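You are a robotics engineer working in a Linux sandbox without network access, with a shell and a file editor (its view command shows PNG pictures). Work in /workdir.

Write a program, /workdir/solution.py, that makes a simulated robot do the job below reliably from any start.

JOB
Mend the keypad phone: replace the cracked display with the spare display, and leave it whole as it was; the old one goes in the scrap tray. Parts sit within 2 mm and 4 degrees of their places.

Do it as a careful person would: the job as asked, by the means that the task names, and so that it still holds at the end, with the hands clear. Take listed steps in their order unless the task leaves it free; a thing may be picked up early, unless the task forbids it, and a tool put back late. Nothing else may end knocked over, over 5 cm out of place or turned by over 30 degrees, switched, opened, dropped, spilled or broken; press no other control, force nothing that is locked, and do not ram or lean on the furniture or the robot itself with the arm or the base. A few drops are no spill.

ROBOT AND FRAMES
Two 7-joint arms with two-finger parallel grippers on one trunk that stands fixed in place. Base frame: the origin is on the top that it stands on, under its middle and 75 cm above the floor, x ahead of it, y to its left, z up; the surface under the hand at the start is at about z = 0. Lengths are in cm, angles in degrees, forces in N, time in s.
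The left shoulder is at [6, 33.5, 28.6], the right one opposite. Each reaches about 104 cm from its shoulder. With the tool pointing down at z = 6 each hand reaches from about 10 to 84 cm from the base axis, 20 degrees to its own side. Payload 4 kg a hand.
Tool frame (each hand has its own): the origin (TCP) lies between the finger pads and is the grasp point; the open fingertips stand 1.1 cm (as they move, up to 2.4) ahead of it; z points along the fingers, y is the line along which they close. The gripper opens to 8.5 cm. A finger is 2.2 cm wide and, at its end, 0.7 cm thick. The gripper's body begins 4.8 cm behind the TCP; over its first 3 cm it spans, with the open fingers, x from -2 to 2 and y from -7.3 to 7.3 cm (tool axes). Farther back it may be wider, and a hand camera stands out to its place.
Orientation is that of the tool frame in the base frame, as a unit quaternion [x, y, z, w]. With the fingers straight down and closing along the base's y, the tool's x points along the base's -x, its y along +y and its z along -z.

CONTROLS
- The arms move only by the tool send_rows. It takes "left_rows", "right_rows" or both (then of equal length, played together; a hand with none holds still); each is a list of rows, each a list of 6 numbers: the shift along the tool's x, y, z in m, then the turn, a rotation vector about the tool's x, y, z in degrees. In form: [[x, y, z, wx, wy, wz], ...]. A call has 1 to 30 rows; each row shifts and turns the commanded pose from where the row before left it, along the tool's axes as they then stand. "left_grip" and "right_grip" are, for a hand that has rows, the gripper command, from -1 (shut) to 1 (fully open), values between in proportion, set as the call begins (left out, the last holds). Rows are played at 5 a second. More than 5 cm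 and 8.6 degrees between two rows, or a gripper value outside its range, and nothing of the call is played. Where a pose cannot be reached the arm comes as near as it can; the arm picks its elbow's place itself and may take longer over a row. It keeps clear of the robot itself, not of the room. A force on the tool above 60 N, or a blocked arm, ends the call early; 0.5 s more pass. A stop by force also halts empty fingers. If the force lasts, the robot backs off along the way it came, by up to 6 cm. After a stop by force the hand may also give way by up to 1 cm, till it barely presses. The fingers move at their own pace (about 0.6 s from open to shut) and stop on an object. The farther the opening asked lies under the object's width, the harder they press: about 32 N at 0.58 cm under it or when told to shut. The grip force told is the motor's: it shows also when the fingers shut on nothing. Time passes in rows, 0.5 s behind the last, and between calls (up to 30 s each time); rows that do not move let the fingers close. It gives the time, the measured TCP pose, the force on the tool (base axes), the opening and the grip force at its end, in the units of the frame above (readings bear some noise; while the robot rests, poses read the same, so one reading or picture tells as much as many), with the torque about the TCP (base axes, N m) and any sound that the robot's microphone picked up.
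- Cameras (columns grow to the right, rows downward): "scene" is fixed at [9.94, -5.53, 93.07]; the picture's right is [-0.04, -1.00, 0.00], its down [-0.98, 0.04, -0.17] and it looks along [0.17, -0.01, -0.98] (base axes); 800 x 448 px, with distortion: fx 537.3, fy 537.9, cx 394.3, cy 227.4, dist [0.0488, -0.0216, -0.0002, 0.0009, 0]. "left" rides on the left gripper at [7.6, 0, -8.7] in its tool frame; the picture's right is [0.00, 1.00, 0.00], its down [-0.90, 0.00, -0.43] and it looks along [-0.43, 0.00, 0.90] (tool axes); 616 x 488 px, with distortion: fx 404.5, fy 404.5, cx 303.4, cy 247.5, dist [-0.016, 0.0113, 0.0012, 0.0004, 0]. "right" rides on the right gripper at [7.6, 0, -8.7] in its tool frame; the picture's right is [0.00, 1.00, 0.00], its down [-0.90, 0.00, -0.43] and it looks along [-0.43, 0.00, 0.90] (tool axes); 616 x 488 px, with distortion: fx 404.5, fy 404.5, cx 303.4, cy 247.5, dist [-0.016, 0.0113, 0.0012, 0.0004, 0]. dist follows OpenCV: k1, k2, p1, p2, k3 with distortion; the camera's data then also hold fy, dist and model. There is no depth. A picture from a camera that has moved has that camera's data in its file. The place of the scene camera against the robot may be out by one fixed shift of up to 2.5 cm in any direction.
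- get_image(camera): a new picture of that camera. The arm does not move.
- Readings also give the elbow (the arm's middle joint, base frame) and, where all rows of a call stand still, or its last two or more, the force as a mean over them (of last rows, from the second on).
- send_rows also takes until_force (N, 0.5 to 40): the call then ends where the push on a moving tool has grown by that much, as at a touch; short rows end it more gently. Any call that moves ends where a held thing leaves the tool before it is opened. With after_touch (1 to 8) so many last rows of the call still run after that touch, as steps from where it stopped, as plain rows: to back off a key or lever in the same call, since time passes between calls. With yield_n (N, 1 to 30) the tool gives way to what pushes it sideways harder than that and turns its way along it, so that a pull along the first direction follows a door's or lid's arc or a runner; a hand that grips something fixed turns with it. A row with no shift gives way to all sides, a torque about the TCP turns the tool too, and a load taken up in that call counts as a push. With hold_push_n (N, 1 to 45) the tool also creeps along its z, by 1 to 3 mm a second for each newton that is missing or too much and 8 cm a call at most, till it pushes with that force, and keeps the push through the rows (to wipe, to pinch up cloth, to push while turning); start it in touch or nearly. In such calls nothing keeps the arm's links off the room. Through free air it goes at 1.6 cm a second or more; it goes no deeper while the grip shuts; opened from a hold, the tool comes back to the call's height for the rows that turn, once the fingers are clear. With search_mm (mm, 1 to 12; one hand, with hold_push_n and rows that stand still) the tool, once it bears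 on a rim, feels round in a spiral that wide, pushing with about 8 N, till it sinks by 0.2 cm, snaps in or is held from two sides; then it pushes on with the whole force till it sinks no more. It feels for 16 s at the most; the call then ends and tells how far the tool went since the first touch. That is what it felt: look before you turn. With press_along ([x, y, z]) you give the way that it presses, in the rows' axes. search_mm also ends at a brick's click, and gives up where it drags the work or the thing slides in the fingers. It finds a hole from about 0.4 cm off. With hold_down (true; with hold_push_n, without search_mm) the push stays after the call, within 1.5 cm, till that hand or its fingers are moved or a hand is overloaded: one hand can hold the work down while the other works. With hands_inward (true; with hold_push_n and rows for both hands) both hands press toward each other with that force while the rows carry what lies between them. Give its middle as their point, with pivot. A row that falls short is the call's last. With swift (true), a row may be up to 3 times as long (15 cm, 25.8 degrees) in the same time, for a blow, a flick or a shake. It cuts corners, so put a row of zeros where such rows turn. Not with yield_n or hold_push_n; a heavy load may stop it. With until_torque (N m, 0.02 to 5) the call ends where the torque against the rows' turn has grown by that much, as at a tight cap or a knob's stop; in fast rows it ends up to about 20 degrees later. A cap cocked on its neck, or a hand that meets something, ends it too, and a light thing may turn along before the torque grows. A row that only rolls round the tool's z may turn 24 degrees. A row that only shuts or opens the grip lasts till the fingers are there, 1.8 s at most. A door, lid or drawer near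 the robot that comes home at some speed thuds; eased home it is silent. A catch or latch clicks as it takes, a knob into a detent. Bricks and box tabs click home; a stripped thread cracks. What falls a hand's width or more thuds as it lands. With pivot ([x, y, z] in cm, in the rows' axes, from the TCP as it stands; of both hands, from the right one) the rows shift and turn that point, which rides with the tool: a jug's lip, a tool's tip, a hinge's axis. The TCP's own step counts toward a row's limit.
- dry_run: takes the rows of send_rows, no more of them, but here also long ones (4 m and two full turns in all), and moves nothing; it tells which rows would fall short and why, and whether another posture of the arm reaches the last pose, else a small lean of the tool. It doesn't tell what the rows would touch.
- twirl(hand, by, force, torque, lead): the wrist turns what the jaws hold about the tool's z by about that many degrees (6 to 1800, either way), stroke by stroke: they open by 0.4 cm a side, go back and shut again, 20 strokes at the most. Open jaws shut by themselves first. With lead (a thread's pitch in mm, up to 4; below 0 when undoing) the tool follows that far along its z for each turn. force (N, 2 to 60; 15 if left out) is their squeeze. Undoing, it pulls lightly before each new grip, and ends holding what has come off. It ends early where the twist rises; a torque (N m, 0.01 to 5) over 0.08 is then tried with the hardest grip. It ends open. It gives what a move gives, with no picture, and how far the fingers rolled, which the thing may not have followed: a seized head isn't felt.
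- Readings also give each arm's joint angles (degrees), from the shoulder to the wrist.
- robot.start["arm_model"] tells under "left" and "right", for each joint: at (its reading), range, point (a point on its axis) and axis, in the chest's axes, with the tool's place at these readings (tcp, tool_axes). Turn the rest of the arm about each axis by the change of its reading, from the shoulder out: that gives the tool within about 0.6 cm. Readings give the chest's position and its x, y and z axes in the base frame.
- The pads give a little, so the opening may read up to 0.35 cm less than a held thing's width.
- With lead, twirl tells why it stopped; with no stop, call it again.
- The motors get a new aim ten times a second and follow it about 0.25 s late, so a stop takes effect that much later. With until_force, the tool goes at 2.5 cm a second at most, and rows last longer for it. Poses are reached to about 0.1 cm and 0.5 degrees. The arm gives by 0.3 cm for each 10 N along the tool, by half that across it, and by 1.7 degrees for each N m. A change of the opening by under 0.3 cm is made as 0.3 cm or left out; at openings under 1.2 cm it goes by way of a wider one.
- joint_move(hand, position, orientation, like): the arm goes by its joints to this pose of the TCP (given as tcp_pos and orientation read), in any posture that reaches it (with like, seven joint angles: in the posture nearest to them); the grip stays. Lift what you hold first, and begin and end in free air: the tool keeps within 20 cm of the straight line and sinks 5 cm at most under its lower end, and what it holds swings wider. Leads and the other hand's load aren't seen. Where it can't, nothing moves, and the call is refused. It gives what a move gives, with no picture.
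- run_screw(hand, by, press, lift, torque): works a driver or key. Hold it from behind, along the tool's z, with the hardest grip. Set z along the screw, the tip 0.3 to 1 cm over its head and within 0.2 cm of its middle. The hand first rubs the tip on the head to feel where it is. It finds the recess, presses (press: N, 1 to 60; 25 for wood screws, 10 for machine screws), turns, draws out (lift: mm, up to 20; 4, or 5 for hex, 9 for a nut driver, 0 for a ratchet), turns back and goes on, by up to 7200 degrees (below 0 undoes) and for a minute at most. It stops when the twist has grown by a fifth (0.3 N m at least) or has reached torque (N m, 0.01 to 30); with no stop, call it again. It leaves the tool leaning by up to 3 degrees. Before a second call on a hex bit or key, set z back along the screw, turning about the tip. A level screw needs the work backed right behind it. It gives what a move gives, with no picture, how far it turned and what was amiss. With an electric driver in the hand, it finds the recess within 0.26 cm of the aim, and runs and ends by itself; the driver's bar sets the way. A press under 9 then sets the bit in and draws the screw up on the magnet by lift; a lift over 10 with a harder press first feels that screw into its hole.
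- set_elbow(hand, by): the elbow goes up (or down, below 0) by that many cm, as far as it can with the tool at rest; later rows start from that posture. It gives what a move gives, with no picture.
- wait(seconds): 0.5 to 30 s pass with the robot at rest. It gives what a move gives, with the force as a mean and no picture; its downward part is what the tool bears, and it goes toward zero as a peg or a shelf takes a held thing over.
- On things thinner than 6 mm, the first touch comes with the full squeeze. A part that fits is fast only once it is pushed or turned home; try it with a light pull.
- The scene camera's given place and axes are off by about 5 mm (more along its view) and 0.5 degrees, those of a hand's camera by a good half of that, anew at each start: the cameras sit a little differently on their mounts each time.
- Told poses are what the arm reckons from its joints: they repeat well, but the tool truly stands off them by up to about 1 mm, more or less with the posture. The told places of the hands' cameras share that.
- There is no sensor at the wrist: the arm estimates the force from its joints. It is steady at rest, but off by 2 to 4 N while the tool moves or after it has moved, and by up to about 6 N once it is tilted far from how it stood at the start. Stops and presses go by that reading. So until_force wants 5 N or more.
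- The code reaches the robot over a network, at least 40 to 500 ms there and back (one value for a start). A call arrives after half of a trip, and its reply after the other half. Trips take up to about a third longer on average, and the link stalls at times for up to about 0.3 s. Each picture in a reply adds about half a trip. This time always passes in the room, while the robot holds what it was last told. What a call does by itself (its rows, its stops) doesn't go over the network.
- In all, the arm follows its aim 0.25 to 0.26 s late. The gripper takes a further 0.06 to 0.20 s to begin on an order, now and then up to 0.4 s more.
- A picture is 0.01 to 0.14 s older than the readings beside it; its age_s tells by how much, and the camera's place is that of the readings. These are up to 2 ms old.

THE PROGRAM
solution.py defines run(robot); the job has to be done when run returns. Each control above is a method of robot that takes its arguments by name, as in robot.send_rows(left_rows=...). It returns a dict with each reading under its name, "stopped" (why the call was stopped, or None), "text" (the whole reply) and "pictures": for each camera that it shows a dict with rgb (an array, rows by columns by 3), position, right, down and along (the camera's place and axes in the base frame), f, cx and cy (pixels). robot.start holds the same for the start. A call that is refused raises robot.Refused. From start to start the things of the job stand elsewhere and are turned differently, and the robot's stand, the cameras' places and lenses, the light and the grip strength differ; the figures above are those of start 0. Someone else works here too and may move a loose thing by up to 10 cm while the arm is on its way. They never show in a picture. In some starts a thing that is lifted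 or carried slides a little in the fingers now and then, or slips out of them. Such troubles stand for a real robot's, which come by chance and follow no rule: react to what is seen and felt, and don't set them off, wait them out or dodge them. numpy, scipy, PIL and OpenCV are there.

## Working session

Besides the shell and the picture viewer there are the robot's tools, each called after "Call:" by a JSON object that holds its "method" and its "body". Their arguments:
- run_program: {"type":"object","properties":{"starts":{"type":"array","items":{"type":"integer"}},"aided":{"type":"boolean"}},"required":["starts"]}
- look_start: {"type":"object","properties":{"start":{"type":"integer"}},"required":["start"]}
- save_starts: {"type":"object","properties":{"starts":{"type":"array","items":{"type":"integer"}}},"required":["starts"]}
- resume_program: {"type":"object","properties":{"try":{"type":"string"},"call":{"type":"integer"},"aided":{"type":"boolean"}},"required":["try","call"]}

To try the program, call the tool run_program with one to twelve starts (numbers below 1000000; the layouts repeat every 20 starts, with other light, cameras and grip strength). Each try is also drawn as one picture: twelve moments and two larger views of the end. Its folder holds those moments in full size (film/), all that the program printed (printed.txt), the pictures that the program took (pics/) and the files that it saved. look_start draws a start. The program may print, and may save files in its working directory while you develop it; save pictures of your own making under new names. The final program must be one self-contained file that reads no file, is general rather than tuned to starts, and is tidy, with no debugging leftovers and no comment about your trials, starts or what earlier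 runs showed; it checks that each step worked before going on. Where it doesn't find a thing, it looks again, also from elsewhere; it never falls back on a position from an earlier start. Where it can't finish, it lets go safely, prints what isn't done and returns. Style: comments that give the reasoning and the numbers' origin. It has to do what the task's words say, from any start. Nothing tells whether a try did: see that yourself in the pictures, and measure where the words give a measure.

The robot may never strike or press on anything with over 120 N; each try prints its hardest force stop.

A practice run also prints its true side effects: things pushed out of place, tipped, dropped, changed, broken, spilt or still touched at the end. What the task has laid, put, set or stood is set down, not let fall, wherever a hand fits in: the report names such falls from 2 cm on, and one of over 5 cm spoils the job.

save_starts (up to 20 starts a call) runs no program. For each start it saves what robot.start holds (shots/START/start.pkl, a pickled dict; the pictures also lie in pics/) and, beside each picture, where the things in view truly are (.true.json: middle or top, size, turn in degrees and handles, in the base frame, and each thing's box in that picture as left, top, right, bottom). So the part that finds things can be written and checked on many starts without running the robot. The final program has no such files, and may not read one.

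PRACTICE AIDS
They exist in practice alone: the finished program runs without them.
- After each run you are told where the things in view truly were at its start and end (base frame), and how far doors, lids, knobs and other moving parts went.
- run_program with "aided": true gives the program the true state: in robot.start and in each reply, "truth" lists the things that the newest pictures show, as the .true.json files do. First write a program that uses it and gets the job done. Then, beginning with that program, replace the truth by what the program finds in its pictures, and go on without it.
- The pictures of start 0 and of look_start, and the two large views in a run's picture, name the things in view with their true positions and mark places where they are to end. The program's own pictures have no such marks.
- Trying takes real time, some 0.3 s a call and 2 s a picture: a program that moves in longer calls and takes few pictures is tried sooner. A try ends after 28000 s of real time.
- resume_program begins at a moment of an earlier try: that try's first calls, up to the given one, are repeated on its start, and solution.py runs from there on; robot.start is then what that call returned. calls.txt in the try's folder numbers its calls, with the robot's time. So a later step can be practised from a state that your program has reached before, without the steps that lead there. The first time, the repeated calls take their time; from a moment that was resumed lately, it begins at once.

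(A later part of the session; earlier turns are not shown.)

```bash
cd /workdir; cat src/d_view.py src/e_hand.py
```

```text
# ------------------------------------------------------------------ finding things in a picture

class View:
    """One picture with its camera's pose, and which of its pixels are not hidden."""

    def __init__(self, picture, camera=None):
        if camera is None:
            camera = shift(*picture["position"])
            axes = np.column_stack([picture["right"], picture["down"], picture["along"]])
            camera[:3, :3] = Rotation.from_matrix(axes).as_matrix()
        self.picture, self.camera = picture, camera
        rgb = cv2.GaussianBlur(picture["rgb"].astype(np.float32), (0, 0), 0.6)
        # The grey table gives the camera's brightness and colour cast.
        value = rgb.max(axis=2)
        grey = (rgb.min(axis=2) > 0.72 * value) & (value > 0.5 * np.percentile(value, 95))
        self.rgb = rgb / np.median(rgb[grey], axis=0)
        self.free = np.ones(value.shape, np.float32)

    def project(self, points):
        local = carry(inverse(self.camera), points)
        depth = np.maximum(local[..., 2], 0.5)
        x, y = np.clip(local[..., 0] / depth, -2, 2), np.clip(local[..., 1] / depth, -2, 2)
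        k1, k2, p1, p2, k3 = self.picture["dist"]
        r2 = np.minimum(x * x + y * y, 1.2)
        scale = 1 + r2 * (k1 + r2 * (k2 + r2 * k3))
        x, y = (x * scale + 2 * p1 * x * y + p2 * (r2 + 2 * x * x),
                y * scale + 2 * p2 * x * y + p1 * (r2 + 2 * y * y))
        return np.stack([self.picture["f"] * x + self.picture["cx"],
                         self.picture["fy"] * y + self.picture["cy"]], axis=-1)

    def hide(self, points):
        """Leave out the pixels behind a convex body, from now on."""
        cv2.fillConvexPoly(self.free, cv2.convexHull(self.project(points).round().astype(np.int32)), 0)

    def sample(self, pixels):
        """The colours at a 2-d array of pixels, and which of them can be seen."""
        pixels = pixels.astype(np.float32)
        return (cv2.remap(self.rgb, pixels, None, cv2.INTER_CUBIC, borderMode=cv2.BORDER_REPLICATE),
                cv2.remap(self.free, pixels, None, cv2.INTER_NEAREST) > 0.5)

    def plan(self, frame, half_x, half_y, cell):
        """The plane z = 0 of a frame as seen from straight above; rows follow x, columns y."""
        xs, ys = (cell * np.arange(-round(half / cell), round(half / cell) + 1) for half in (half_x, half_y))
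        grid = np.stack([*np.meshgrid(xs, ys, indexing="ij"), np.zeros((len(xs), len(ys)))], axis=-1)
        return self.sample(self.project(carry(frame, grid)))


def match_edges(view, model, pose, reach):
    """For each edge point in sight: its place, the way across it in the picture, where along
    that way the picture has such an edge (within reach, px), and how clear that edge is."""
    edges = model.edges
    eye = carry(inverse(pose), view.camera[:3, 3])
    places = edges[:, :3].copy()
    places[:, 2] -= edges[:, 9] * (np.sum((eye - places) * edges[:, 6:9], axis=1) > 0)
    pixels = view.project(carry(pose, places))
    along = view.project(carry(pose, places + 0.05 * edges[:, 3:6])) - pixels
    along /= np.linalg.norm(along, axis=1, keepdims=True) + 1e-9
    across = along[:, ::-1] * [1, -1]
    outward = view.project(carry(pose, places + 0.05 * edges[:, 6:9])) - pixels
    across *= np.sign(np.sum(across * outward, axis=1, keepdims=True))

    steps = np.arange(-reach - 2.5, reach + 2.6, 0.5)
    line = pixels[:, None] + steps[:, None] * across[:, None]
    rgb, seen = view.sample(line)
    rgb = (rgb + sum(view.sample(line + 1.5 * way * along[:, None])[0] for way in (-1, 1))) / 3
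    shares, rows = colour_shares(rgb), np.arange(len(edges))
    inner, outer = shares[edges[:, 10].astype(int), rows], shares[edges[:, 11].astype(int), rows]
    outer = np.where(edges[:, 11:] == COLOURS.index("any"), 1 - 0.6 * inner, outer)
    # An edge is a peak of the colour's slope, with the right colours 2 px to either side.
    slope = np.linalg.norm(rgb[:, 5:-3] - rgb[:, 3:-5], axis=2)
    contrast = slope / (rgb[:, 4:-4].mean(axis=2) + 0.2)
    clear = contrast / (contrast + 0.08) * (0.15 + 0.85 * inner[:, :-8]) * (0.15 + 0.85 * outer[:, 8:])
    before, here, after = slope[:, :-2], slope[:, 1:-1], slope[:, 2:]
    peak = (here > before) & (here >= after) & seen[:, 1:-9] & seen[:, 9:-1]
    clear = clear[:, 1:-1] * peak
    best = np.argmax(clear * np.exp(-0.5 * (steps[5:-5] / max(reach, 1)) ** 2), axis=1)
    before, here, after = before[rows, best], here[rows, best], after[rows, best]
    offset = steps[5:-5][best] + 0.25 * np.clip((after - before) / (2 * here - before - after + 1e-9), -1, 1)
    middle = len(steps) // 2
    shown = seen[:, middle - 4] & seen[:, middle + 4]
    return (places[shown], across[shown], (np.sum(pixels * across, axis=1) + offset)[shown],
            clear[rows, best][shown])


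def match_spots(view, model, pose):
    """Matches like those of edges: each bright spot's centroid gives one across and one along the picture."""
    spots = model.spots
    steps = np.linspace(-1, 1, 21)
    grid = np.stack([*np.meshgrid(steps, steps), np.zeros((21, 21))], axis=-1).reshape(-1, 3)
    window = spots[:, None, :3] + grid * np.c_[spots[:, 3:5], np.zeros(len(spots))][:, None]
    rgb, seen = view.sample(view.project(carry(pose, window)))
    value = rgb[np.arange(len(spots)), :, spots[:, 5].astype(int)]
    low, high = np.percentile(value, [15, 98], axis=1, keepdims=True)
    weight = ramp((value - low) / (high - low + 1e-6), 0.25, 0.75)
    centroids = np.sum(weight[..., None] * window, axis=1) / (weight.sum(axis=1, keepdims=True) + 1e-9)
    clear = ramp((high / (low + 0.05))[:, 0], 1.2, 1.7)
    shown = seen.all(axis=1)
    return (np.repeat(spots[shown, :3], 2, axis=0), np.tile(np.eye(2), (shown.sum(), 1)),
            view.project(carry(pose, centroids[shown])).ravel(), np.repeat(clear[shown], 2))


class Fit:
    """A model's pose in a picture, with the shares of it that are in sight and that match."""

    NUDGES = [move(*(0.01 * axis)) for move in (shift, turn) for axis in np.eye(3)]
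    SPOT_WORTH = 3.0    # a spot averages over about as many pixels as three edge points

    def __init__(self, view, model, guess, spread, reaches=(9, 6, 4, 3, 2)):
        """spread: how far the pose may be from the guess, along and about its own axes."""
        self.pose, self.sight, self.match = guess, 0.0, 0.0
        for reach in reaches:
            places, ways, found, clear = match_edges(view, model, self.pose, reach)
            worth = np.ones(len(found))
            if len(model.spots):
                spots = match_spots(view, model, self.pose)
                places, ways, found, clear = map(np.concatenate, zip((places, ways, found, clear), spots))
                worth = np.append(worth, np.full(len(spots[2]), self.SPOT_WORTH))
            if len(found) < 12:
                return

            def misses(pose):
                return np.sum(view.project(carry(pose, places)) * ways, axis=1) - found

            # Least squares that trust a match the less the farther it misses.
            for slack in (reach / 1.5, reach / 3, reach / 4):
                miss = misses(self.pose)
                slopes = np.column_stack([(misses(self.pose @ nudge) - miss) / 0.01 for nudge in self.NUDGES])
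                weight = worth * clear / (1 + (miss / slack) ** 2) ** 2
                strayed = inverse(guess) @ self.pose
                strayed, hold = np.append(strayed[:3, 3], angles(strayed)), 1 / np.square(spread)
                step = -np.linalg.solve(slopes.T @ (slopes * weight[:, None]) + np.diag(hold),
                                        slopes.T @ (weight * miss) + hold * strayed)
                self.pose = self.pose @ shift(*step[:3]) @ turn(*step[3:])
        self.sight = worth.sum() / (len(model.edges) + 2 * self.SPOT_WORTH * len(model.spots))
        # Lengthwise edges also match a pose that is off lengthwise, so the worse direction counts.
        hit = worth * ramp(clear, 0.03, 0.15) * ramp(abs(misses(self.pose)), model.slack, model.slack / 2)
        ends = view.project(carry(self.pose, [[0, 0, 0], [1, 0, 0]]))
        lengthwise = abs(ways @ (ends[1] - ends[0])) > 0.7 * np.linalg.norm(ends[1] - ends[0])
        self.match = min(hit[group].sum() / (worth[group].sum() + 1) for group in (lengthwise, ~lengthwise))
        if len(model.patches):
            rgb, seen = view.sample(view.project(carry(self.pose, model.patches[:, :3]))[None])
            shares = colour_shares(rgb)[model.patches[:, 3].astype(int), 0, np.arange(len(model.patches))]
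            self.match *= ramp((shares[seen[0]].sum() + 0.5) / (seen.sum() + 1), 0.1, 0.5)


def scan(view, model, guess, radius, swing, count):
    """The likeliest poses in the plane of a guess, within a radius and a swing in yaw of it."""
    size = np.hypot(model.length, model.width) / 2
    cell = max(0.1, radius / 150, size / 60)
    margin, span = int(1.3 * size / cell) + 3, int(radius / cell)
    half = (margin + span) * cell
    rgb, seen = view.plan(guess, half, half, cell / 2)
    rgb, seen = cv2.GaussianBlur(rgb, (0, 0), 0.9)[::2, ::2], seen[::2, ::2]
    shares = colour_shares(rgb)
    slope_x, slope_y = np.gradient(rgb, axis=(0, 1)) / (rgb.mean(axis=2, keepdims=True) + 0.2)
    layers = {}

    def layer(inner, outer=None, way=None):
        """How well each cell shows a colour, or an edge that faces one of 16 ways.  Hidden cells count a little."""
        if (inner, outer, way) not in layers:
            score = shares[inner]
            if way is not None:
                x, y = np.cos(way * np.pi / 8), np.sin(way * np.pi / 8)
                contrast = np.maximum(np.linalg.norm(x * slope_x + y * slope_y, axis=2)
                                      - 0.7 * np.linalg.norm(y * slope_x - x * slope_y, axis=2), 0)
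                beyond = 1 - 0.6 * score if COLOURS[outer] == "any" else shares[outer]
                aside = np.round([1.3 * x, 1.3 * y]).astype(int)
                score = (contrast / (contrast + 0.05) * (0.15 + 0.85 * np.roll(score, aside, (0, 1)))
                         * (0.15 + 0.85 * np.roll(beyond, -aside, (0, 1))))
                score = cv2.blur(cv2.dilate(score.astype(np.float32), np.ones((3, 3))), (3, 3))
            layers[inner, outer, way] = np.where(seen, score, 0.25).astype(np.float32)
        return layers[inner, outer, way]

    edges, patches = model.edges[::1 + len(model.edges) // 70], model.patches
    eye = carry(inverse(guess), view.camera[:3, 3])
    stride = np.degrees(2 * cell / size)
    best, best_yaw = np.zeros((2, 2 * span + 1, 2 * span + 1), np.float32)
    for yaw in stride * np.arange(-int(swing / stride), int(swing / stride) + 1):
        places = carry(turn(z=yaw), np.vstack([edges[:, :3], patches[:, :3]]))
        places += (eye - places) * (places[:, 2:] / (places[:, 2:] - eye[2]))    # as seen on the plane
        cells = np.clip(np.round(places[:, :2] / cell).astype(int) + margin, 0, 2 * margin)
        ways = np.round((np.arctan2(edges[:, 7], edges[:, 6]) + np.radians(yaw)) * 8 / np.pi).astype(int) % 16
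        keys = [*zip(*edges[:, 10:].astype(int).T, ways), *zip(patches[:, 3].astype(int))]
        total = np.zeros_like(best)
        for (row, column), key in zip(cells, keys):
            total += layer(*key)[row:row + len(best), column:column + len(best)]
        best_yaw[total > best] = yaw
        best = np.maximum(best, total)
    poses = []
    while len(poses) < count and best.max() > 0:
        row, column = np.unravel_index(best.argmax(), best.shape)
        poses.append(guess @ shift((row - span) * cell, (column - span) * cell) @ turn(z=best_yaw[row, column]))
        cv2.circle(best, (int(column), int(row)), int(0.3 * size / cell), 0, -1)
    return poses


GOOD_MATCH = 0.62   # a right pose matches 0.75 to 1, a wrong one about 0.5 or less,
SURE_MATCH = 0.74   # but the best of a whole table's wrong ones nearly 0.7
LEVEL = (1, 1, 0.3, 0.5, 0.5, 10)       # spreads for a thing that lies flat at about the guessed height
LOOSE = (1, 1, 1, 15, 15, 10)           # and for one that may lie anyhow


def find(view, model, guess, radius, swing, spread=LOOSE, sight=0.45, rises=(0,), accept=None, least=GOOD_MATCH):
    """The model's pose near a guess (or that much higher), or None."""
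    def fitted(seeds, **options):
        fits = [Fit(view, model, seed, spread, **options) for seed in seeds]
        return [fit for fit in fits if fit.sight > sight and (accept is None or accept(view, fit.pose))]

    def rank(fit):
        return fit.match + 0.2 * fit.sight

    count = 1 if radius < 1 else 3
    seeds = [scan(view, model, shift(z=rise) @ guess, radius, swing, count) for rise in rises]
    fits = fitted(sum(seeds, []))
    if radius < 3:      # where the guess is good, a short reach keeps the fit off the neighbours' edges
        fits += fitted([guess, seeds[0][0]], reaches=(3, 2, 2))
    fits.sort(key=rank, reverse=True)
    if spread is LOOSE and not (fits and fits[0].match > 0.75):
        # A thing that leans, or lies higher or lower than guessed, looks stretched in the guess's plane.
        planes = []
        for centre in [fit.pose for fit in fits[:1] if fit.match > 0.25] + [poses[0] for poses in seeds]:
            sightline = view.camera[:3, 3] - centre[:3, 3]
            planes += [centre @ turn(*lean) for lean in ((0, 15), (0, -15), (15, 0), (-15, 0))]
            planes += [shift(*(sightline * step)) @ centre for step in (-0.06, 0.06)]
        fits += fitted(scan(view, model, plane, 0.9, 10, 1)[0] for plane in planes)
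    fits.sort(key=rank, reverse=True)
    note("    find", [f"{f.match:.2f}/{f.sight:.2f}" for f in fits[:3]], view=view, model=model, fits=fits)  #D
    return fits[0].pose if fits and fits[0].match > least else None


def crack_share(view, pose):
    """The share of a display's screen that thin bright lines cover."""
    rgb, seen = view.plan(pose @ shift(0.15), 1.6, 1.3, 0.04)
    lines = cv2.morphologyEx(rgb.max(axis=2), cv2.MORPH_TOPHAT, np.ones((9, 9)))
    return np.sum((lines > 0.12) & seen) / (seen.sum() + 1)


def area_in_tray(view, tray):
    """How many square cm of the tray's floor are seen not to be yellow; a display has 16, either side up."""
    rgb, seen = view.plan(tray @ shift(z=-1.4), 5.0, 4.5, 0.1)
    hue, saturation, _ = np.moveaxis(cv2.cvtColor(np.maximum(rgb, 1e-3), cv2.COLOR_RGB2HSV), -1, 0)
    return 0.01 * np.sum(seen & ((saturation < 0.4) | (abs(hue - HUES["yellow"]) > 30)))


def is_bare(view, pose, half_x, half_y):
    """Whether a rectangle is in sight and of one even colour; soft shadows don't count."""
    rgb, seen = view.plan(pose, half_x, half_y, 0.1)
    rgb = np.log(cv2.GaussianBlur(rgb, (0, 0), 1.5).clip(0) + 0.1)
    return seen.all() and np.linalg.norm(np.gradient(rgb, axis=(0, 1)), axis=0).max() < 0.04


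# ------------------------------------------------------------------ the hand

class Trouble(Exception):
    """A step went wrong; another attempt may put it right."""


DOWN = turn(y=180)      # fingers straight down, closing along y, the camera on the robot's side
OPEN = 8.5
TOUCH = 6.0             # the arm's force reading is off by up to 4 N while it moves


def tip_reach(width):
    """How far the fingertips stand ahead of the TCP at an opening (measured by touching the table)."""
    return np.interp(width, [0, 2, 3.6, 4.2, 5, 6, 7, OPEN], [2.44, 2.44, 2.32, 2.25, 2.11, 1.92, 1.66, 1.1])


def apart(a, b):
    """The distance and the angle between two poses."""
    between = inverse(a) @ b
    return np.linalg.norm(between[:3, 3]), np.linalg.norm(angles(between))


class Hand:
    def __init__(self, robot, side):
        self.robot, self.side = robot, side
        self.outward = 1 if side == "left" else -1
        self.shoulder = np.array([6.0, 33.5 * self.outward])
        self.load = None        # the part that it holds
        self.grip = None        # the way it took that part
        self.hold = None        # and the part's pose in the tool frame
        self.read(robot.start)
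        self.aim = self.tool    # the commanded pose, from which the next rows go on
        self.mount = inverse(self.tool) @ View(robot.start["pictures"][side]).camera
        self.calibrated = False

    def read(self, reply):
        self.tool = shift(*reply[self.side + "_tcp_pos"])
        self.tool[:3, :3] = Rotation.from_quat(reply[self.side + "_orientation"]).as_matrix()
        self.width = reply[self.side + "_grip_width"]
        self.squeeze = reply[self.side + "_finger_force"]
        self.force = np.array(reply[self.side + "_ft_force"])
        self.stopped = reply["stopped"] or ""
        if self.stopped:
            self.aim = self.tool
        if self.load and not self.grips():
            part, self.load = self.load, None
            part.pose, part.sure = self.tool @ self.hold, False
            raise Trouble(f"the {part.name} slipped out of the fingers")

    def grips(self):
        """Empty fingers close on to the opening asked, and stop pressing."""
        return self.squeeze > 5 and self.width > self.grip.width - 0.4

    def send(self, rows, **options):
        try:
            self.read(self.robot.send_rows(**{self.side + "_rows": rows}, **options))
        except self.robot.Refused as refusal:
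            raise Trouble(f"a move was refused: {refusal}")

    def rows(self, target, step):
        """A straight way to a target; a row may go 5 cm and 8.6 degrees."""
        way = inverse(self.aim) @ target
        distance, angle = apart(self.aim, target)
        count = max(1, int(np.ceil(distance / step)), int(np.ceil(angle / 8)))
        spin = angles(way) / count
        return [[*map(float, carry(turn(*(-i * spin)), way[:3, 3]) / count / 100), *map(float, spin)]
                for i in range(count)]

    def move(self, target, step=4.0, touch=None, width=None):
        """One go toward a target; with touch, it ends at that much added force.  Tells if it was stopped."""
        options = {} if touch is None else {"until_force": touch}
        if width is not None:
            options[self.side + "_grip"] = 2 * width / OPEN - 1
        dbg = show(inverse(self.aim) @ target)  #D
        rows, self.aim = self.rows(target, step), target
        for first in range(0, len(rows), 30):
            self.send(rows[first:first + 30], **options)
            note("      mv", dbg, "err", show(inverse(target) @ self.tool), self.force, "STOP" * bool(self.stopped))  #D
            if self.stopped:
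                note("    stopped:", self.stopped[-70:], self.tool[:3, 3], self.force) if "as much" not in self.stopped else 0  #D
                return True
        # The arm ends up to 0.6 mm and 0.25 degrees off its aim, differently each time; correcting
        # all of that would only make it hunt.  Where it ends far off, the aim has been set back to it.
        distance, angle = apart(target, self.tool)
        way, share = inverse(target) @ self.tool, 1.0 if distance > 0.2 or angle > 1 else 0.3
        self.aim = target @ shift(*(share * way[:3, 3])) @ turn(*(share * angles(way)))
        return False

    def go(self, target, step=4.0, within=0.3, width=None):
        """Move through free air and make sure of arriving."""
        for _ in range(4):
            stopped = self.move(target, step, width=width)
            distance, angle = apart(self.tool, target)
            if distance < within and angle < 2:
                return
            if stopped and "left the tool" not in self.stopped:
                break
        if distance > 0.4 or angle > 2:
            raise Trouble(f"the hand ended {distance:.1f} cm and {angle:.0f} degrees short of its aim")

    def set_width(self, width):
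        self.send([[0.0] * 6], **{self.side + "_grip": 2 * width / OPEN - 1})

    def out_of_ring(self, pose, nearest, farthest):
        """The level way by which a pose lies outside a ring round the shoulder."""
        way = pose[:2, 3] - self.shoulder
        return way * (1 - np.clip(np.linalg.norm(way), nearest, farthest) / np.linalg.norm(way))

    def in_ring(self, pose):
        """Upright and near the table, the hand gets to within 23 to 69.5 of its shoulder; 1 is kept in hand."""
        return not self.out_of_ring(pose, 24, 68.5).any()

    def reaches(self, target):
        try:
            return "every row" in self.robot.dry_run(**{self.side + "_rows": self.rows(target, 4.0)[:30]})["text"]
        except self.robot.Refused:
            return False

    def lifted(self, pose, floor, width=OPEN):
        """A tool pose, raised as far as needed for the fingertips and the load to be above a floor."""
        width = min(width, self.width)
        points = block((-1.1, 1.1), (-width / 2 - 0.7, width / 2 + 0.7), [tip_reach(width)])
        if self.load:
            points = np.vstack([points, carry(self.hold, self.load.model.corners())])
        return shift(z=max(0.0, floor - carry(pose, points)[:, 2].min())) @ pose

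    def rise(self, floor, width=OPEN, step=4.0):
        above = self.lifted(self.tool, floor, width)
        if apart(self.tool, above)[0] > 0.15:
            self.go(above, step)

    def travel(self, target, floor, width=None):
        """Up, then across to a target (or to above it), keeping over a floor; the opening changes on the way."""
        narrowest = OPEN if width is None else width
        self.rise(floor, narrowest)
        self.go(self.lifted(target, floor, narrowest), width=width)

    def enter(self):
        """To a place high over the work, from where the way to either is clear of the own shoulder."""
        self.go(shift(30, 10 * self.outward, 28) @ DOWN, within=1)

    def park(self):
        """The arms don't avoid each other, so the idle one waits far out on its own side."""
        self.go(shift(28, 52 * self.outward, 38) @ turn(z=40 * self.outward) @ DOWN, within=1)

    def look(self):
        picture = self.robot.get_image(camera=self.side)["pictures"][self.side]
        view = View(picture, self.tool @ self.mount)
        tip, half = tip_reach(self.width), self.width / 2
        for side in (-1, 1):        # the pads, and the links behind them
            view.hide(carry(self.tool, block((-1.13, 1.13), side * (half + np.array([0, 0.8])), (tip, tip - 3.8))))
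            view.hide(carry(self.tool, np.vstack([
                block((-0.8, 0.8), side * (half + np.array([0.3, 1.6])), [tip - 1]),
                block((-1.7, 1.1), side * (half + np.array([0.3, 3.2])), [tip - 6])])))
        note(view=view, hand=self)  #D
        return view

    def seen_mount(self, view):
        """The camera sits up to 9 mm off its told place.  A picture of the open fingers tells where."""
        view = View(view.picture, view.camera)
        fit = Fit(view, FINGERS, self.tool, (0.5, 0.5, 0.5, 0.6, 0.3, 0.6), (36, 24, 16, 10, 6, 4, 3, 2))
        note("  calibrate", show(inverse(self.tool) @ fit.pose), round(fit.match, 2))  #D
        return inverse(fit.pose) @ view.camera if fit.match > 0.4 else None
```

```bash
cd /workdir; sed -n 1,330p src/f_job.py
```

```text
# ------------------------------------------------------------------ the job

class Grip:
    """A way to take a part: its width there, the opening that goes round it, how far under its top
    the fingertips go, and where.  Endwise, the fingers close along the part's length."""

    def __init__(self, width, opening, depth, place=(0, 0), endwise=False):
        self.width, self.opening, self.depth, self.endwise = width, opening, depth, endwise
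        self.pose = shift(*place, tip_reach(width) - depth) @ turn(z=90 * endwise) @ DOWN    # the tool's, on the part


class Part:
    def __init__(self, name, model, seat, play, grips, presser=None, accept=lambda view, pose: True):
        self.name, self.model = name, model
        self.held_model = model                     # its looks in the grip
        self.accept = accept                        # tells it from its look-alike
        self.seat = shift(seat[0], 0, seat[1])      # its pose on the board
        self.play = play                            # how far to a side it can lie on its seat
        self.grips, self.grip = grips, grips[0]     # the first fits its seat; the others serve where a side is blocked
        self.presser = presser                      # if it snaps on: the opening that puts a fingertip on each side
        self.pose, self.sure = None, False          # where it was last, and whether it should still be there
        self.state = "seated"                       # or "stowed", "scrapped", or "astray" from its grip till then
        self.heights = None                         # of its corners over the seat, as first seen in the phone
        self.misses = 0                             # failed grips in a row

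    def room(self, pose, endwise=False):
        """Its outline at a pose, with half of the gap that a finger needs to either side, or the whole at its ends."""
        return outline(pose, self.model.length / 2 + (1.3 if endwise else 0.3), self.model.width / 2 + 0.7)

    def offset(self, pose):
        """For a pose in the phone's frame: its worst corner's sideways miss of the seat, and each corner's height."""
        corners = self.model.corners()[1::2]
        errors = carry(inverse(self.seat) @ pose, corners) - corners
        return abs(errors[:, :2]).max(), errors[:, 2]


def outline(pose, half_x, half_y):
    corners = [(half_x, half_y, 0), (half_x, -half_y, 0), (-half_x, -half_y, 0), (-half_x, half_y, 0)]
    return carry(pose, corners)[:, :2].astype(np.float32)


CRACKED = 0.03          # cracks cover about a tenth of the broken screen
PROUD = 0.065           # a part on its seat's rim stands 1 mm high, one that has not snapped 1.4 mm
BOARD_HEIGHT = 1.95     # over the table
CARRY, HOVER = 3.3, 4.2     # the phone's keys, the highest things about, are 2.7 high; a fall from here is short
ATTEMPTS = 12
# Points on the table to look at, one after the other, for a thing that is not where it was.
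OUTLOOKS = [(28, 0), (26, 18), (26, -20), (38, 10), (38, -16), (16, 8), (16, -12), (30, 32)]


class Job:
    def __init__(self, robot):
        self.left, self.right = Hand(robot, "left"), Hand(robot, "right")
        self.hand = self.left       # the one at work
        # The keypad is held by its keys, just above its thin base; the displays at their very foot,
        # since the rounded fingertips ride over an edge that they overlap by less than 2 mm.
        self.cover = Part("cover", COVER, (0, 0.639), 0.11, presser=4.2,
                          grips=[Grip(5.0, 6.0, 0.62)] + [Grip(0.55, 1.55, 0.62, (-1.9, y)) for y in (-2.21, 2.21)])
        self.keypad = Part("keypad", KEYPAD, (-2.63, 0.746), 0.065,
                           grips=[Grip(3.7, 4.7, 0.36), Grip(4.5, 5.3, 0.36, endwise=True)])
        self.bezel = Part("bezel", BEZEL, (2.696, 0.443), 0.09, presser=3.3,
                          grips=[Grip(4.3, 5.1, 0.42), Grip(5.05, 5.85, 0.42, endwise=True)])
        self.cracked = Part("cracked display", DISPLAY, (2.68, 0.42), 0.06,
                            grips=[Grip(3.6, 4.15, 0.52), Grip(4.4, 5.2, 0.42, endwise=True)],
                            accept=lambda view, pose: crack_share(view, pose) > CRACKED)
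        self.spare = Part("spare display", DISPLAY, (2.68, 0.42), 0.06,
                          grips=[Grip(3.6, 4.4, 0.42), Grip(4.4, 5.2, 0.42, endwise=True)],
                          accept=lambda view, pose: crack_share(view, pose) < CRACKED)
        self.spare.state = "stowed"
        self.stack = [self.spare, self.bezel, self.keypad, self.cover]      # the mended phone, from the bottom
        self.phone = self.mat = self.tray = None
        self.table = 0.0
        self.overviews = []     # pictures from high up, to tell bare places by
        self.taken = []         # places that turned out not to be free

    def steps(self):
        """Each step starts from however things are, and does nothing more where it is done already."""
        yield "find the phone, the mat and the tray", self.get_ready
        for part in self.stack[:0:-1]:
            yield f"take off the {part.name}", lambda part=part: self.take_off(part)
        yield "put the cracked display in the scrap tray", self.scrap
        for part in self.stack:
            yield f"fit the {part.name}", lambda part=part: self.put_in(part)

    # ---- looking

    def ready_hand(self):
        """Looking for things wants an empty hand whose camera's place is known."""
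        if self.hand.load:
            self.stow()
        mounts = []
        for point in [] if self.hand.calibrated else OUTLOOKS:
            mount = self.hand.seen_mount(self.overview(point, 32))
            if mount is not None:
                for other in mounts:
                    if apart(mount, other)[0] < 0.08:       # two pictures agree on it
                        self.hand.mount, self.hand.calibrated = (mount + other) / 2, True
                        return
                mounts.append(mount)
        if not self.hand.calibrated:
            raise Trouble("the fingers can't be made out")

    def choose_hand(self, pose):
        """The left hand does all that it can, so that one camera sees a part before and after.  The right
        one takes over close to the left shoulder, far from it, and past the left wrist's stop at -50 degrees."""
        hand = self.left if self.left.in_ring(pose) and yaw_of(pose) > -50 else self.right
        if hand is not self.hand:
            note("  CHANGE HANDS")  #D
            self.withdraw()
            self.hand.park()
            self.hand = hand
            hand.enter()
            self.ready_hand()

    def overview(self, point, distance):
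        """A picture of a point on the table from that far above, or from as near to there as is easy to reach."""
        # The camera is 7.6 short of the TCP and 8.7 over it; at 17 degrees the point shows above the fingers.
        # Beyond x = 38 stands the leaflet.
        hand = self.hand
        target = shift(min(point[0] + 7.6 - 0.3 * distance, 38), point[1], self.table + distance - 8.7) @ DOWN
        hand.rise(self.table + 8)
        hand.go(shift(*-hand.out_of_ring(target, 26, 61)) @ target, within=1, width=OPEN)
        self.overviews.append(hand.look())
        return self.overviews[-1]

    def seek(self, name, model, near, tops, **options):
        """Look for a thing: round where it was, from two heights, and then all over the table."""
        self.ready_hand()
        looks = [] if near is None else [(near[:2, 3], 19, 11, GOOD_MATCH), (near[:2, 3], 30, 18, SURE_MATCH)]
        # The leaflet, which shows the same parts, stands at x = 42 to 50; nothing real is behind its foot.
        farthest = 45 if near is None else max(45, near[0, 3] + 3)
        for point, distance, radius, least in looks + [(point, 32, 20, SURE_MATCH) for point in OUTLOOKS]:
            pose = find(self.overview(point, distance), model, shift(*point, self.table), radius, 180,
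                        rises=tops, least=least, **options)
            if pose is not None and -0.7 < pose[2, 3] - self.table < 5 and tilt_of(pose) < 50 and pose[0, 3] < farthest:
                return pose
        raise Trouble(f"the {name} is nowhere to be seen")

    def seek_part(self, part):
        others = [other.pose for other in self.stack if other.state == "stowed" and other.sure and other is not part]

        def accept(view, pose):     # from afar, the keypad can pass for a cracked display
            return part.accept(view, pose) and all(apart(pose, other)[0] > 1.5 for other in others)

        # It may lie on the table or the mat, on the ribs or the fixture's plate, or on the phone.
        tops = part.model.height + np.array([0.15, 1.05, 2.1])
        part.pose = self.seek(part.name, part.model, part.pose, tops, accept=accept)
        part.sure = True

    def seek_level(self, name, model, near):
        """A big flat thing seen in part can be mistaken, so it gets a second look from right above."""
        rough = self.seek(name, model, near, [model.height], spread=LEVEL, sight=0.25)
        return levelled(self.seek(name, model, rough, [model.height], spread=LEVEL, sight=0.5))

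    def hover(self, part):
        return max(self.table + HOVER, carry(part.pose, part.model.corners())[:, 2].max() + 1)

    def flat_if_possible(self, view, part, pose):
        """Beside another thing's edge, a part that lies flat on the table or the mat can seem to lean, higher up."""
        sightline = pose[:3, 3] - view.camera[:3, 3]
        for ground in (0, MAT.height) if tilt_of(pose) > 3 else ():
            sunk = levelled(shift(*sightline * (self.table + ground + part.model.height - pose[2, 3]) / sightline[2]) @ pose)
            fit = max((Fit(view, part.model, sunk @ shift(x, y), (1, 1, 0.05, 0.5, 0.5, 3), (3, 2, 2))
                       for x in (-0.15, 0, 0.15) for y in (-0.15, 0, 0.15)), key=lambda fit: fit.match)
            note("    flat?", show(fit.pose), round(fit.match, 2))  #D
            if fit.match > 0.85:
                return fit.pose
        return pose

    def locate(self, part):
        """Bring an open hand over a part and measure where it lies; gives the picture."""
        self.ready_hand()
        for _ in range(5):
            if not part.sure:
                self.seek_part(part)
            self.choose_hand(part.pose)
            self.hand.travel(levelled(part.pose) @ part.grip.pose, self.hover(part), part.grip.opening)
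            view = self.hand.look()
            pose = find(view, part.model, part.pose, 2.0, 15, accept=part.accept)
            part.sure = pose is not None
            if part.sure:
                pose = self.flat_if_possible(view, part, pose)
                distance, angle = apart(pose, part.pose)
                part.pose = pose
                note("  located", part.name, show(pose), truth=part.name)  #D
                if distance < 0.6 and angle < 5:
                    return view
        raise Trouble(f"the {part.name} can't be made out from close by")

    def watch_load(self, needed=True):
        """Measure how the held part lies in the fingers now; gives the picture."""
        hand, part = self.hand, self.hand.load
        view = hand.look()
        part.pose = hand.tool @ hand.hold
        pose = find(view, part.held_model, part.pose, 0.9, 6, sight=0.35)
        if pose is None:
            pose = find(view, part.held_model, part.pose, 3.0, 30, rises=(0, -0.8))
        if pose is not None:
            hand.hold, part.pose = inverse(hand.tool) @ pose, pose
        elif needed:        # setting it down by touch can do without
            raise Trouble(f"the {part.name} can't be made out in the fingers")
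        note("  hold", show(hand.grip.pose @ hand.hold), hand.width, "UNSEEN" * (pose is None), truth=part.name)  #D
        return view

    def watch_phone(self, view, part):
        """Measure the phone in the picture that shows a part over it; gives the part's offset from its seat.

        The phone has a few mm of play in its fixture, so only the phone's own features will do."""
        for near, far, right, left in part.model.solids:
            view.hide(carry(part.pose, block((near, far), (right, left), (-part.model.height / 2, 0))))
        under = [other for other in (self.bezel, self.keypad) if other.state == "seated" and other is not part]
        model = draw_board(pads=self.keypad not in under)
        for other in under:
            model.add(other.model, other.seat)
        pose = find(view, model, levelled(self.phone), 0.7, 3, LEVEL, sight=0.15)
        if pose is None:
            raise Trouble(f"the phone can't be made out under the {part.name}")
        self.phone = pose
        note("  on phone", show(inverse(part.seat) @ inverse(pose) @ part.pose), "phone", show(pose))  #D
        return part.offset(inverse(pose) @ part.pose)

    def check_seat(self, part):
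        """Look at a part that lies loose; gives its miss of the seat and how far its highest corner stands proud."""
        view = self.locate(part)
        if apart(part.pose, self.phone @ part.seat)[0] > 1:
            return np.inf, np.inf
        miss, heights = self.watch_phone(view, part)
        note("  CHECK", part.name, round(miss, 3), heights - part.heights)  #D
        return miss, (heights - part.heights).max()

    # ---- picking up and setting down

    def plan_grip(self, part):
        """The grip to try next, and how far aside and how much deeper than usual.

        A part that has fallen may lean on something or lie against it, so its grips are tried in turn."""
        grips = part.grips[:1] if part.state == "seated" else part.grips
        leans = abs(part.pose[2, 1]) > 0.1      # by 6 degrees: then one of its sides is down on the ground
        grip, rounds = grips[(part.misses + leans) % len(grips)], part.misses // len(grips)
        aside, deeper = [(0, 0), (0, 0.07), (-0.9, 0), (0.9, 0.07)][rounds % 4]
        if part.state == "astray" and part.model.height < 0.5:      # a thin part: down to what it lies on
            deeper = 0.8 if rounds else 0.12
        return grip, aside * (grip.width > 1), deeper

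    def pick(self, part):
        """Grip a part that has just been located, and lift it."""
        hand = self.hand
        grip, aside, deeper = self.plan_grip(part)
        part.misses += 1
        # Small tilts are the fit's noise.
        target = (part.pose if tilt_of(part.pose) > 3 else levelled(part.pose)) @ grip.pose @ shift(aside)
        if grip.endwise and hand is self.right:     # each wrist turns farther one way
            target = target @ turn(z=180)
        if grip is not part.grip:
            hand.travel(target, self.hover(part), grip.opening)
        hand.go(target @ shift(z=-grip.depth - 0.4), step=1.0, within=0.15)
        hand.move(target @ shift(z=deeper), step=0.12, touch=TOUCH)
        note("  at grip", part.grips.index(grip), aside, deeper, show(inverse(target) @ hand.tool), bool(hand.stopped), hand.force)  #D
        if grip.depth + (inverse(target) @ hand.tool)[2, 3] < 0.25:
            self.taken.append(outline(part.pose, 1, 1))
            raise Trouble(f"a finger landed on something beside the {part.name}")
        hand.grip = grip
        hand.set_width(max(grip.width - 0.75, 0))       # 0.6 under its width gives the full squeeze
        note("  gripped", hand.width, hand.squeeze, hand.force)  #D
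        if not hand.grips() or hand.width > grip.width + 0.3:
            hand.set_width(grip.opening)
            raise Trouble(f"the fingers closed badly on the {part.name}")
        hand.load, hand.hold = part, inverse(hand.tool) @ part.pose
        part.state, part.misses = "astray", 0
        beside = (inverse(self.phone) @ part.pose)[1, 3]
        if grip.endwise and part.pose[2, 3] < self.table + 0.6 and abs(beside) < 6.5:
            # Out from under the fixture's plate, which stands on feet and is 8.4 wide.
            hand.move(shift(*self.phone[:2, 1] * np.sign(beside) * 0.7, 0.1) @ hand.aim, step=0.2, touch=2 * TOUCH)
        hand.move(shift(z=1.0) @ hand.aim, step=0.25)       # slowly: a snapped part lets go with a jerk
        hand.rise(self.table + CARRY)
        if part is self.keypad:
            part.held_model = draw_squeezed_keypad(hand.squeeze, grip.endwise)
        self.watch_load(needed=False)

    def fetch(self, part):
        if self.hand.load is not part:
            view = self.locate(part)
            if part.heights is None:        # the fit's own errors, up to 0.8 mm, are the same when it is put back
                part.heights = self.watch_phone(view, part)[1].clip(-0.08, 0.08)
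                if part is self.cracked:
                    self.spare.heights = part.heights
                note("  first heights", part.heights)  #D
            self.pick(part)

    def release(self):
        part, self.hand.load = self.hand.load, None
        part.pose, part.sure = self.hand.tool @ self.hand.hold, True
        self.hand.set_width(self.hand.grip.opening)

    def lower(self, target):
        """Lower the hand till its load rests; tells whether that was at the target's height."""
        hand = self.hand
        ground = carry(target @ hand.hold, hand.load.model.corners())[:, 2].min()
        first = hand.lifted(target, ground)     # fingertips that stand out under the load may land first
        touched = hand.move(shift(z=0.5) @ first, step=0.4, touch=TOUCH)
        touched = touched or hand.move(shift(z=-0.6) @ target, step=0.12, touch=TOUCH)
        note("  lowered", touched, show(inverse(target) @ hand.tool), hand.force)  #D
        return touched and target[2, 3] - 0.3 < hand.tool[2, 3] < first[2, 3] + 0.3

    def free_place(self, part):
        """Where a part can wait: on the mat if there is room in reach, or else on the table by the phone."""
        hand = self.hand
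        # The ribs take three parts side by side; a short part lies across two ribs.
        rib_x = RIBS[1] if part is self.cover else (RIBS[1] + RIBS[2]) / 2
        grounds = [self.mat @ shift(rib_x, y, RIB_HEIGHT) for y in (5.2, -6.6, -0.9)]
        grounds += [self.mat @ shift(-6.6, y) for y in (5, 1)]      # the flat, clear of the spare's stand
        on_mat = len(grounds)
        level = shift(*self.phone[:2, 3], self.table) @ turn(z=yaw_of(self.phone))
        grounds += sorted((level @ shift(x, y) for x in range(-12, 9) for y in range(-20, 25)),
                          key=lambda pose: apart(pose, level)[0])
        blocked = [outline(level, 9.5, 4.5), outline(self.tray, 6.5, 6)] + self.taken    # the fixture, the tray
        blocked += [other.room(other.pose) for other in self.stack + [self.cracked] if other is not part]
        for wary in (True, False):      # failing a place that was seen to be bare, the touch on the way down will tell
            for index, ground in enumerate(grounds):
                place, room = ground @ shift(z=part.model.height), part.room(ground, hand.grip.endwise)
                if (not any(cv2.intersectConvexConvex(room, other)[0] > 0 for other in blocked)
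                        and (index < on_mat or not wary or any(
                            is_bare(view, ground, part.model.length / 2 + 0.5, part.model.width / 2 + 1.2)
                            for view in self.overviews))
                        and hand.in_ring(place) and hand.reaches(place @ inverse(hand.hold))):
                    return place
        raise Trouble(f"there is no free place for the {part.name}")

    def stow(self):
        """Set the held part down, away from the phone, and see where it lies."""
```

```bash
cd /workdir; sed -n 331,700p src/f_job.py
```

```text
        hand, part = self.hand, self.hand.load
        place = self.free_place(part)
        hand.travel(place @ inverse(hand.hold), self.table + CARRY)
        self.watch_load(needed=False)       # it may have slid on the way
        hand.travel(place @ inverse(hand.hold), self.table + CARRY)
        if not self.lower(place @ inverse(hand.hold)):
            self.taken.append(outline(place, 1, 1))
            raise Trouble(f"the place for the {part.name} was not as expected")
        self.release()
        self.locate(part)
        part.state = "stowed"

    # ---- the steps

    def get_ready(self):
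        if self.phone is not None:
            return
        # The hands start close over the standing leaflet (26.5 high): up first, then back.
        self.right.rise(33)
        self.right.park()
        self.left.rise(33)
        self.left.enter()
        self.seek_part(self.cover)
        self.mat = self.seek_level("parts mat", MAT, None)
        self.spare.pose = self.mat @ shift(-5.5, -4.5)      # the mat's stand for a spare part
        self.seek_part(self.spare)
        self.tray = self.seek_level("scrap tray", TRAY, None)
        self.locate(self.cover)
        self.phone = levelled(self.cover.pose) @ inverse(self.cover.seat)
        self.table = self.phone[2, 3] - BOARD_HEIGHT
        for part in (self.keypad, self.bezel, self.cracked):
            part.pose, part.sure = self.phone @ part.seat, True
        note("mat", show(self.mat), "tray", show(self.tray), "spare", show(self.spare.pose), "table", self.table)  #D

    def take_off(self, part):
        if part.state != "stowed":
            self.fetch(part)
            self.stow()

    def check_tray(self):
        """Find the tray anew; tells whether the cracked display lies in it, at least two thirds in sight."""
        self.tray = self.seek_level("scrap tray", TRAY, self.tray)
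        note("  area in tray", area_in_tray(self.overviews[-1], self.tray))  #D
        if self.cracked.state != "seated" and area_in_tray(self.overviews[-1], self.tray) > 11:
            self.cracked.state = "scrapped"
        return self.cracked.state == "scrapped"

    def scrap(self):
        part = self.cracked
        if self.check_tray():
            return
        self.fetch(part)
        for _ in range(4):
            self.hand.travel(self.tray_target(), self.table + CARRY)
            tray = find(self.watch_load(needed=False), TRAY, self.tray, 11, 90, LEVEL, sight=0.2)
            if tray is None:
                raise Trouble("the scrap tray is not where it was")
            shifted, self.tray = apart(tray, self.tray)[0], levelled(tray)
            if shifted < 1:
                break
        if not self.lower(self.tray_target()):
            raise Trouble("the display did not come to rest on the tray's floor")
        self.release()
        if not self.check_tray():
            raise Trouble("the cracked display is not in the tray")

    def tray_target(self):
        """The tool's pose that has the held part on the tray's floor, 0.4 over the table."""
        hand = self.hand
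        # Half turned along the arm, the hand keeps its camera clear of the other arm's foot.  Where the tray
        # is too far or too near, it leans, so that the wrist (33 up the tool) stays within easy reach.
        x, y = self.tray[:2, 3] - hand.shoulder
        lean_x, lean_y = np.degrees(hand.out_of_ring(self.tray, 27, 66) / 33)
        place = shift(*self.tray[:2, 3], -10) @ turn(lean_y, -lean_x) @ turn(z=np.degrees(np.arctan2(y, x)) / 2)
        return hand.lifted(place @ inverse(hand.hold), self.table + 0.4)

    def put_in(self, part):
        """Bring a part onto its seat, from wherever it is, and see that it sits as low as at first."""
        for other in self.stack[:self.stack.index(part):-1]:
            self.take_off(other)
        miss = proud = np.inf
        if self.hand.load is not part:
            miss, proud = self.check_seat(part)
        if miss > part.play + 0.04 or proud > (0.3 if part.presser else PROUD):
            if self.hand.load is not part:
                self.pick(part)
            self.insert(part)
            miss, proud = self.check_seat(part)
        for force in (24, 32) if part.presser else ():
            if miss < part.play + 0.04 and PROUD < proud < 0.3:
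                self.press(part, force)
                miss, proud = self.check_seat(part)
        if miss > part.play + 0.04 or proud > PROUD:
            raise Trouble(f"the {part.name} is not down on its seat")
        part.state = "seated"
        if part is self.keypad:     # it serves as a mark for the cover, wherever in its play it has come to lie
            part.seat = levelled(inverse(self.phone) @ part.pose)

    def insert(self, part):
        """Set the held part into its seat, and let go."""
        hand = self.hand

        def over_seat(height):
            return self.phone @ part.seat @ shift(z=height) @ inverse(hand.hold)

        def check_hold():
            slid = part.grip.pose @ hand.hold
            if apart(slid, np.eye(4))[1] > 7 or abs(slid[0, 3]) > 0.25 * part.model.length or abs(slid[2, 3]) > 0.25:
                self.stow()
                raise Trouble(f"the {part.name} needs a new grip")

        check_hold()
        hand.travel(over_seat(0), self.table + CARRY)
        self.watch_phone(self.watch_load(), part)
        check_hold()
        for attempt in range(8):
            hand.move(over_seat(0.7), step=0.4, touch=8)
            if attempt == 0:
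                self.watch_phone(self.watch_load(), part)
                hand.move(over_seat(0.6), touch=8)
            # On a slow way straight down the arm keeps to its line within about 0.2 mm.
            hand.move(over_seat(-0.6), step=0.1, touch=TOUCH)
            miss, heights = self.watch_phone(self.watch_load(), part)
            note("  TOUCH", part.name, round(miss, 3), heights, bool(hand.stopped))  #D
            # A snap part rests 1.5 mm high.  Beside a display, the fingertips land first, on its seat's rim.
            if miss < 0.8 * part.play + 0.004 * attempt and heights.mean() < (0.55 if part is self.spare else 0.27):
                break
        else:
            raise Trouble(f"the {part.name} won't go onto its seat")
        if part.presser:
            hand.move(shift(z=-1.4) @ hand.aim, step=0.1, touch=24 if part is self.cover else 18)
            note("  pushed", show(inverse(self.phone @ part.seat) @ hand.tool @ hand.hold))  #D
        self.release()

    def press(self, part, force):
        """Press a part home with a fingertip on each of its sides."""
        hand = self.hand
        top = levelled(part.pose) @ shift(z=tip_reach(part.presser)) @ DOWN
        hand.go(shift(z=0.6) @ top, step=1.0, width=part.presser)
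        hand.move(shift(z=-2.0) @ top, step=0.1, touch=force)
        note("  pressed", force, show(inverse(self.phone @ part.seat) @ hand.tool @ shift(z=tip_reach(hand.width)) @ DOWN))  #D

    # ---- the end

    def put_away(self):
        if self.hand.load:
            self.stow()

    def let_go(self):
        """The last resort for a part that is still held: straight down till it rests."""
        if self.hand.load:
            self.hand.move(shift(z=-6) @ self.hand.aim, step=0.15, touch=TOUCH)
            self.release()

    def withdraw(self):
        self.hand.rise(self.table + 8)
        self.hand.enter()


def run(robot):
    job = Job(robot)
    steps = list(job.steps())
    done, failures = 0, [0] * len(steps)
    while done < len(steps) and max(failures) < ATTEMPTS:
        name, step = steps[done]
        note("STEP", name)  #D
        try:
            step()
            done += 1
        except Trouble as trouble:
            print(f"{name}: {trouble}")
            failures[done] += 1
            if failures[done] % 3 == 0 and done > 0:    # the fault may lie with the part underneath
                done -= 1
    for step in (job.put_away, job.let_go, job.withdraw):
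        try:
            step()
        except Trouble as trouble:
            print(f"at the end: {trouble}")
    if done < len(steps):
        print(f"Not done: gave up trying to {steps[failures.index(ATTEMPTS)][0]}.")
        print("Not in the phone:", ", ".join(part.name for part in job.stack if part.state != "seated") or "nothing")
        print("The cracked display is", "in" if job.cracked.state == "scrapped" else "not in", "the scrap tray.")
    else:
        print("The phone is whole again with the spare display, and the cracked one is in the scrap tray.")
```

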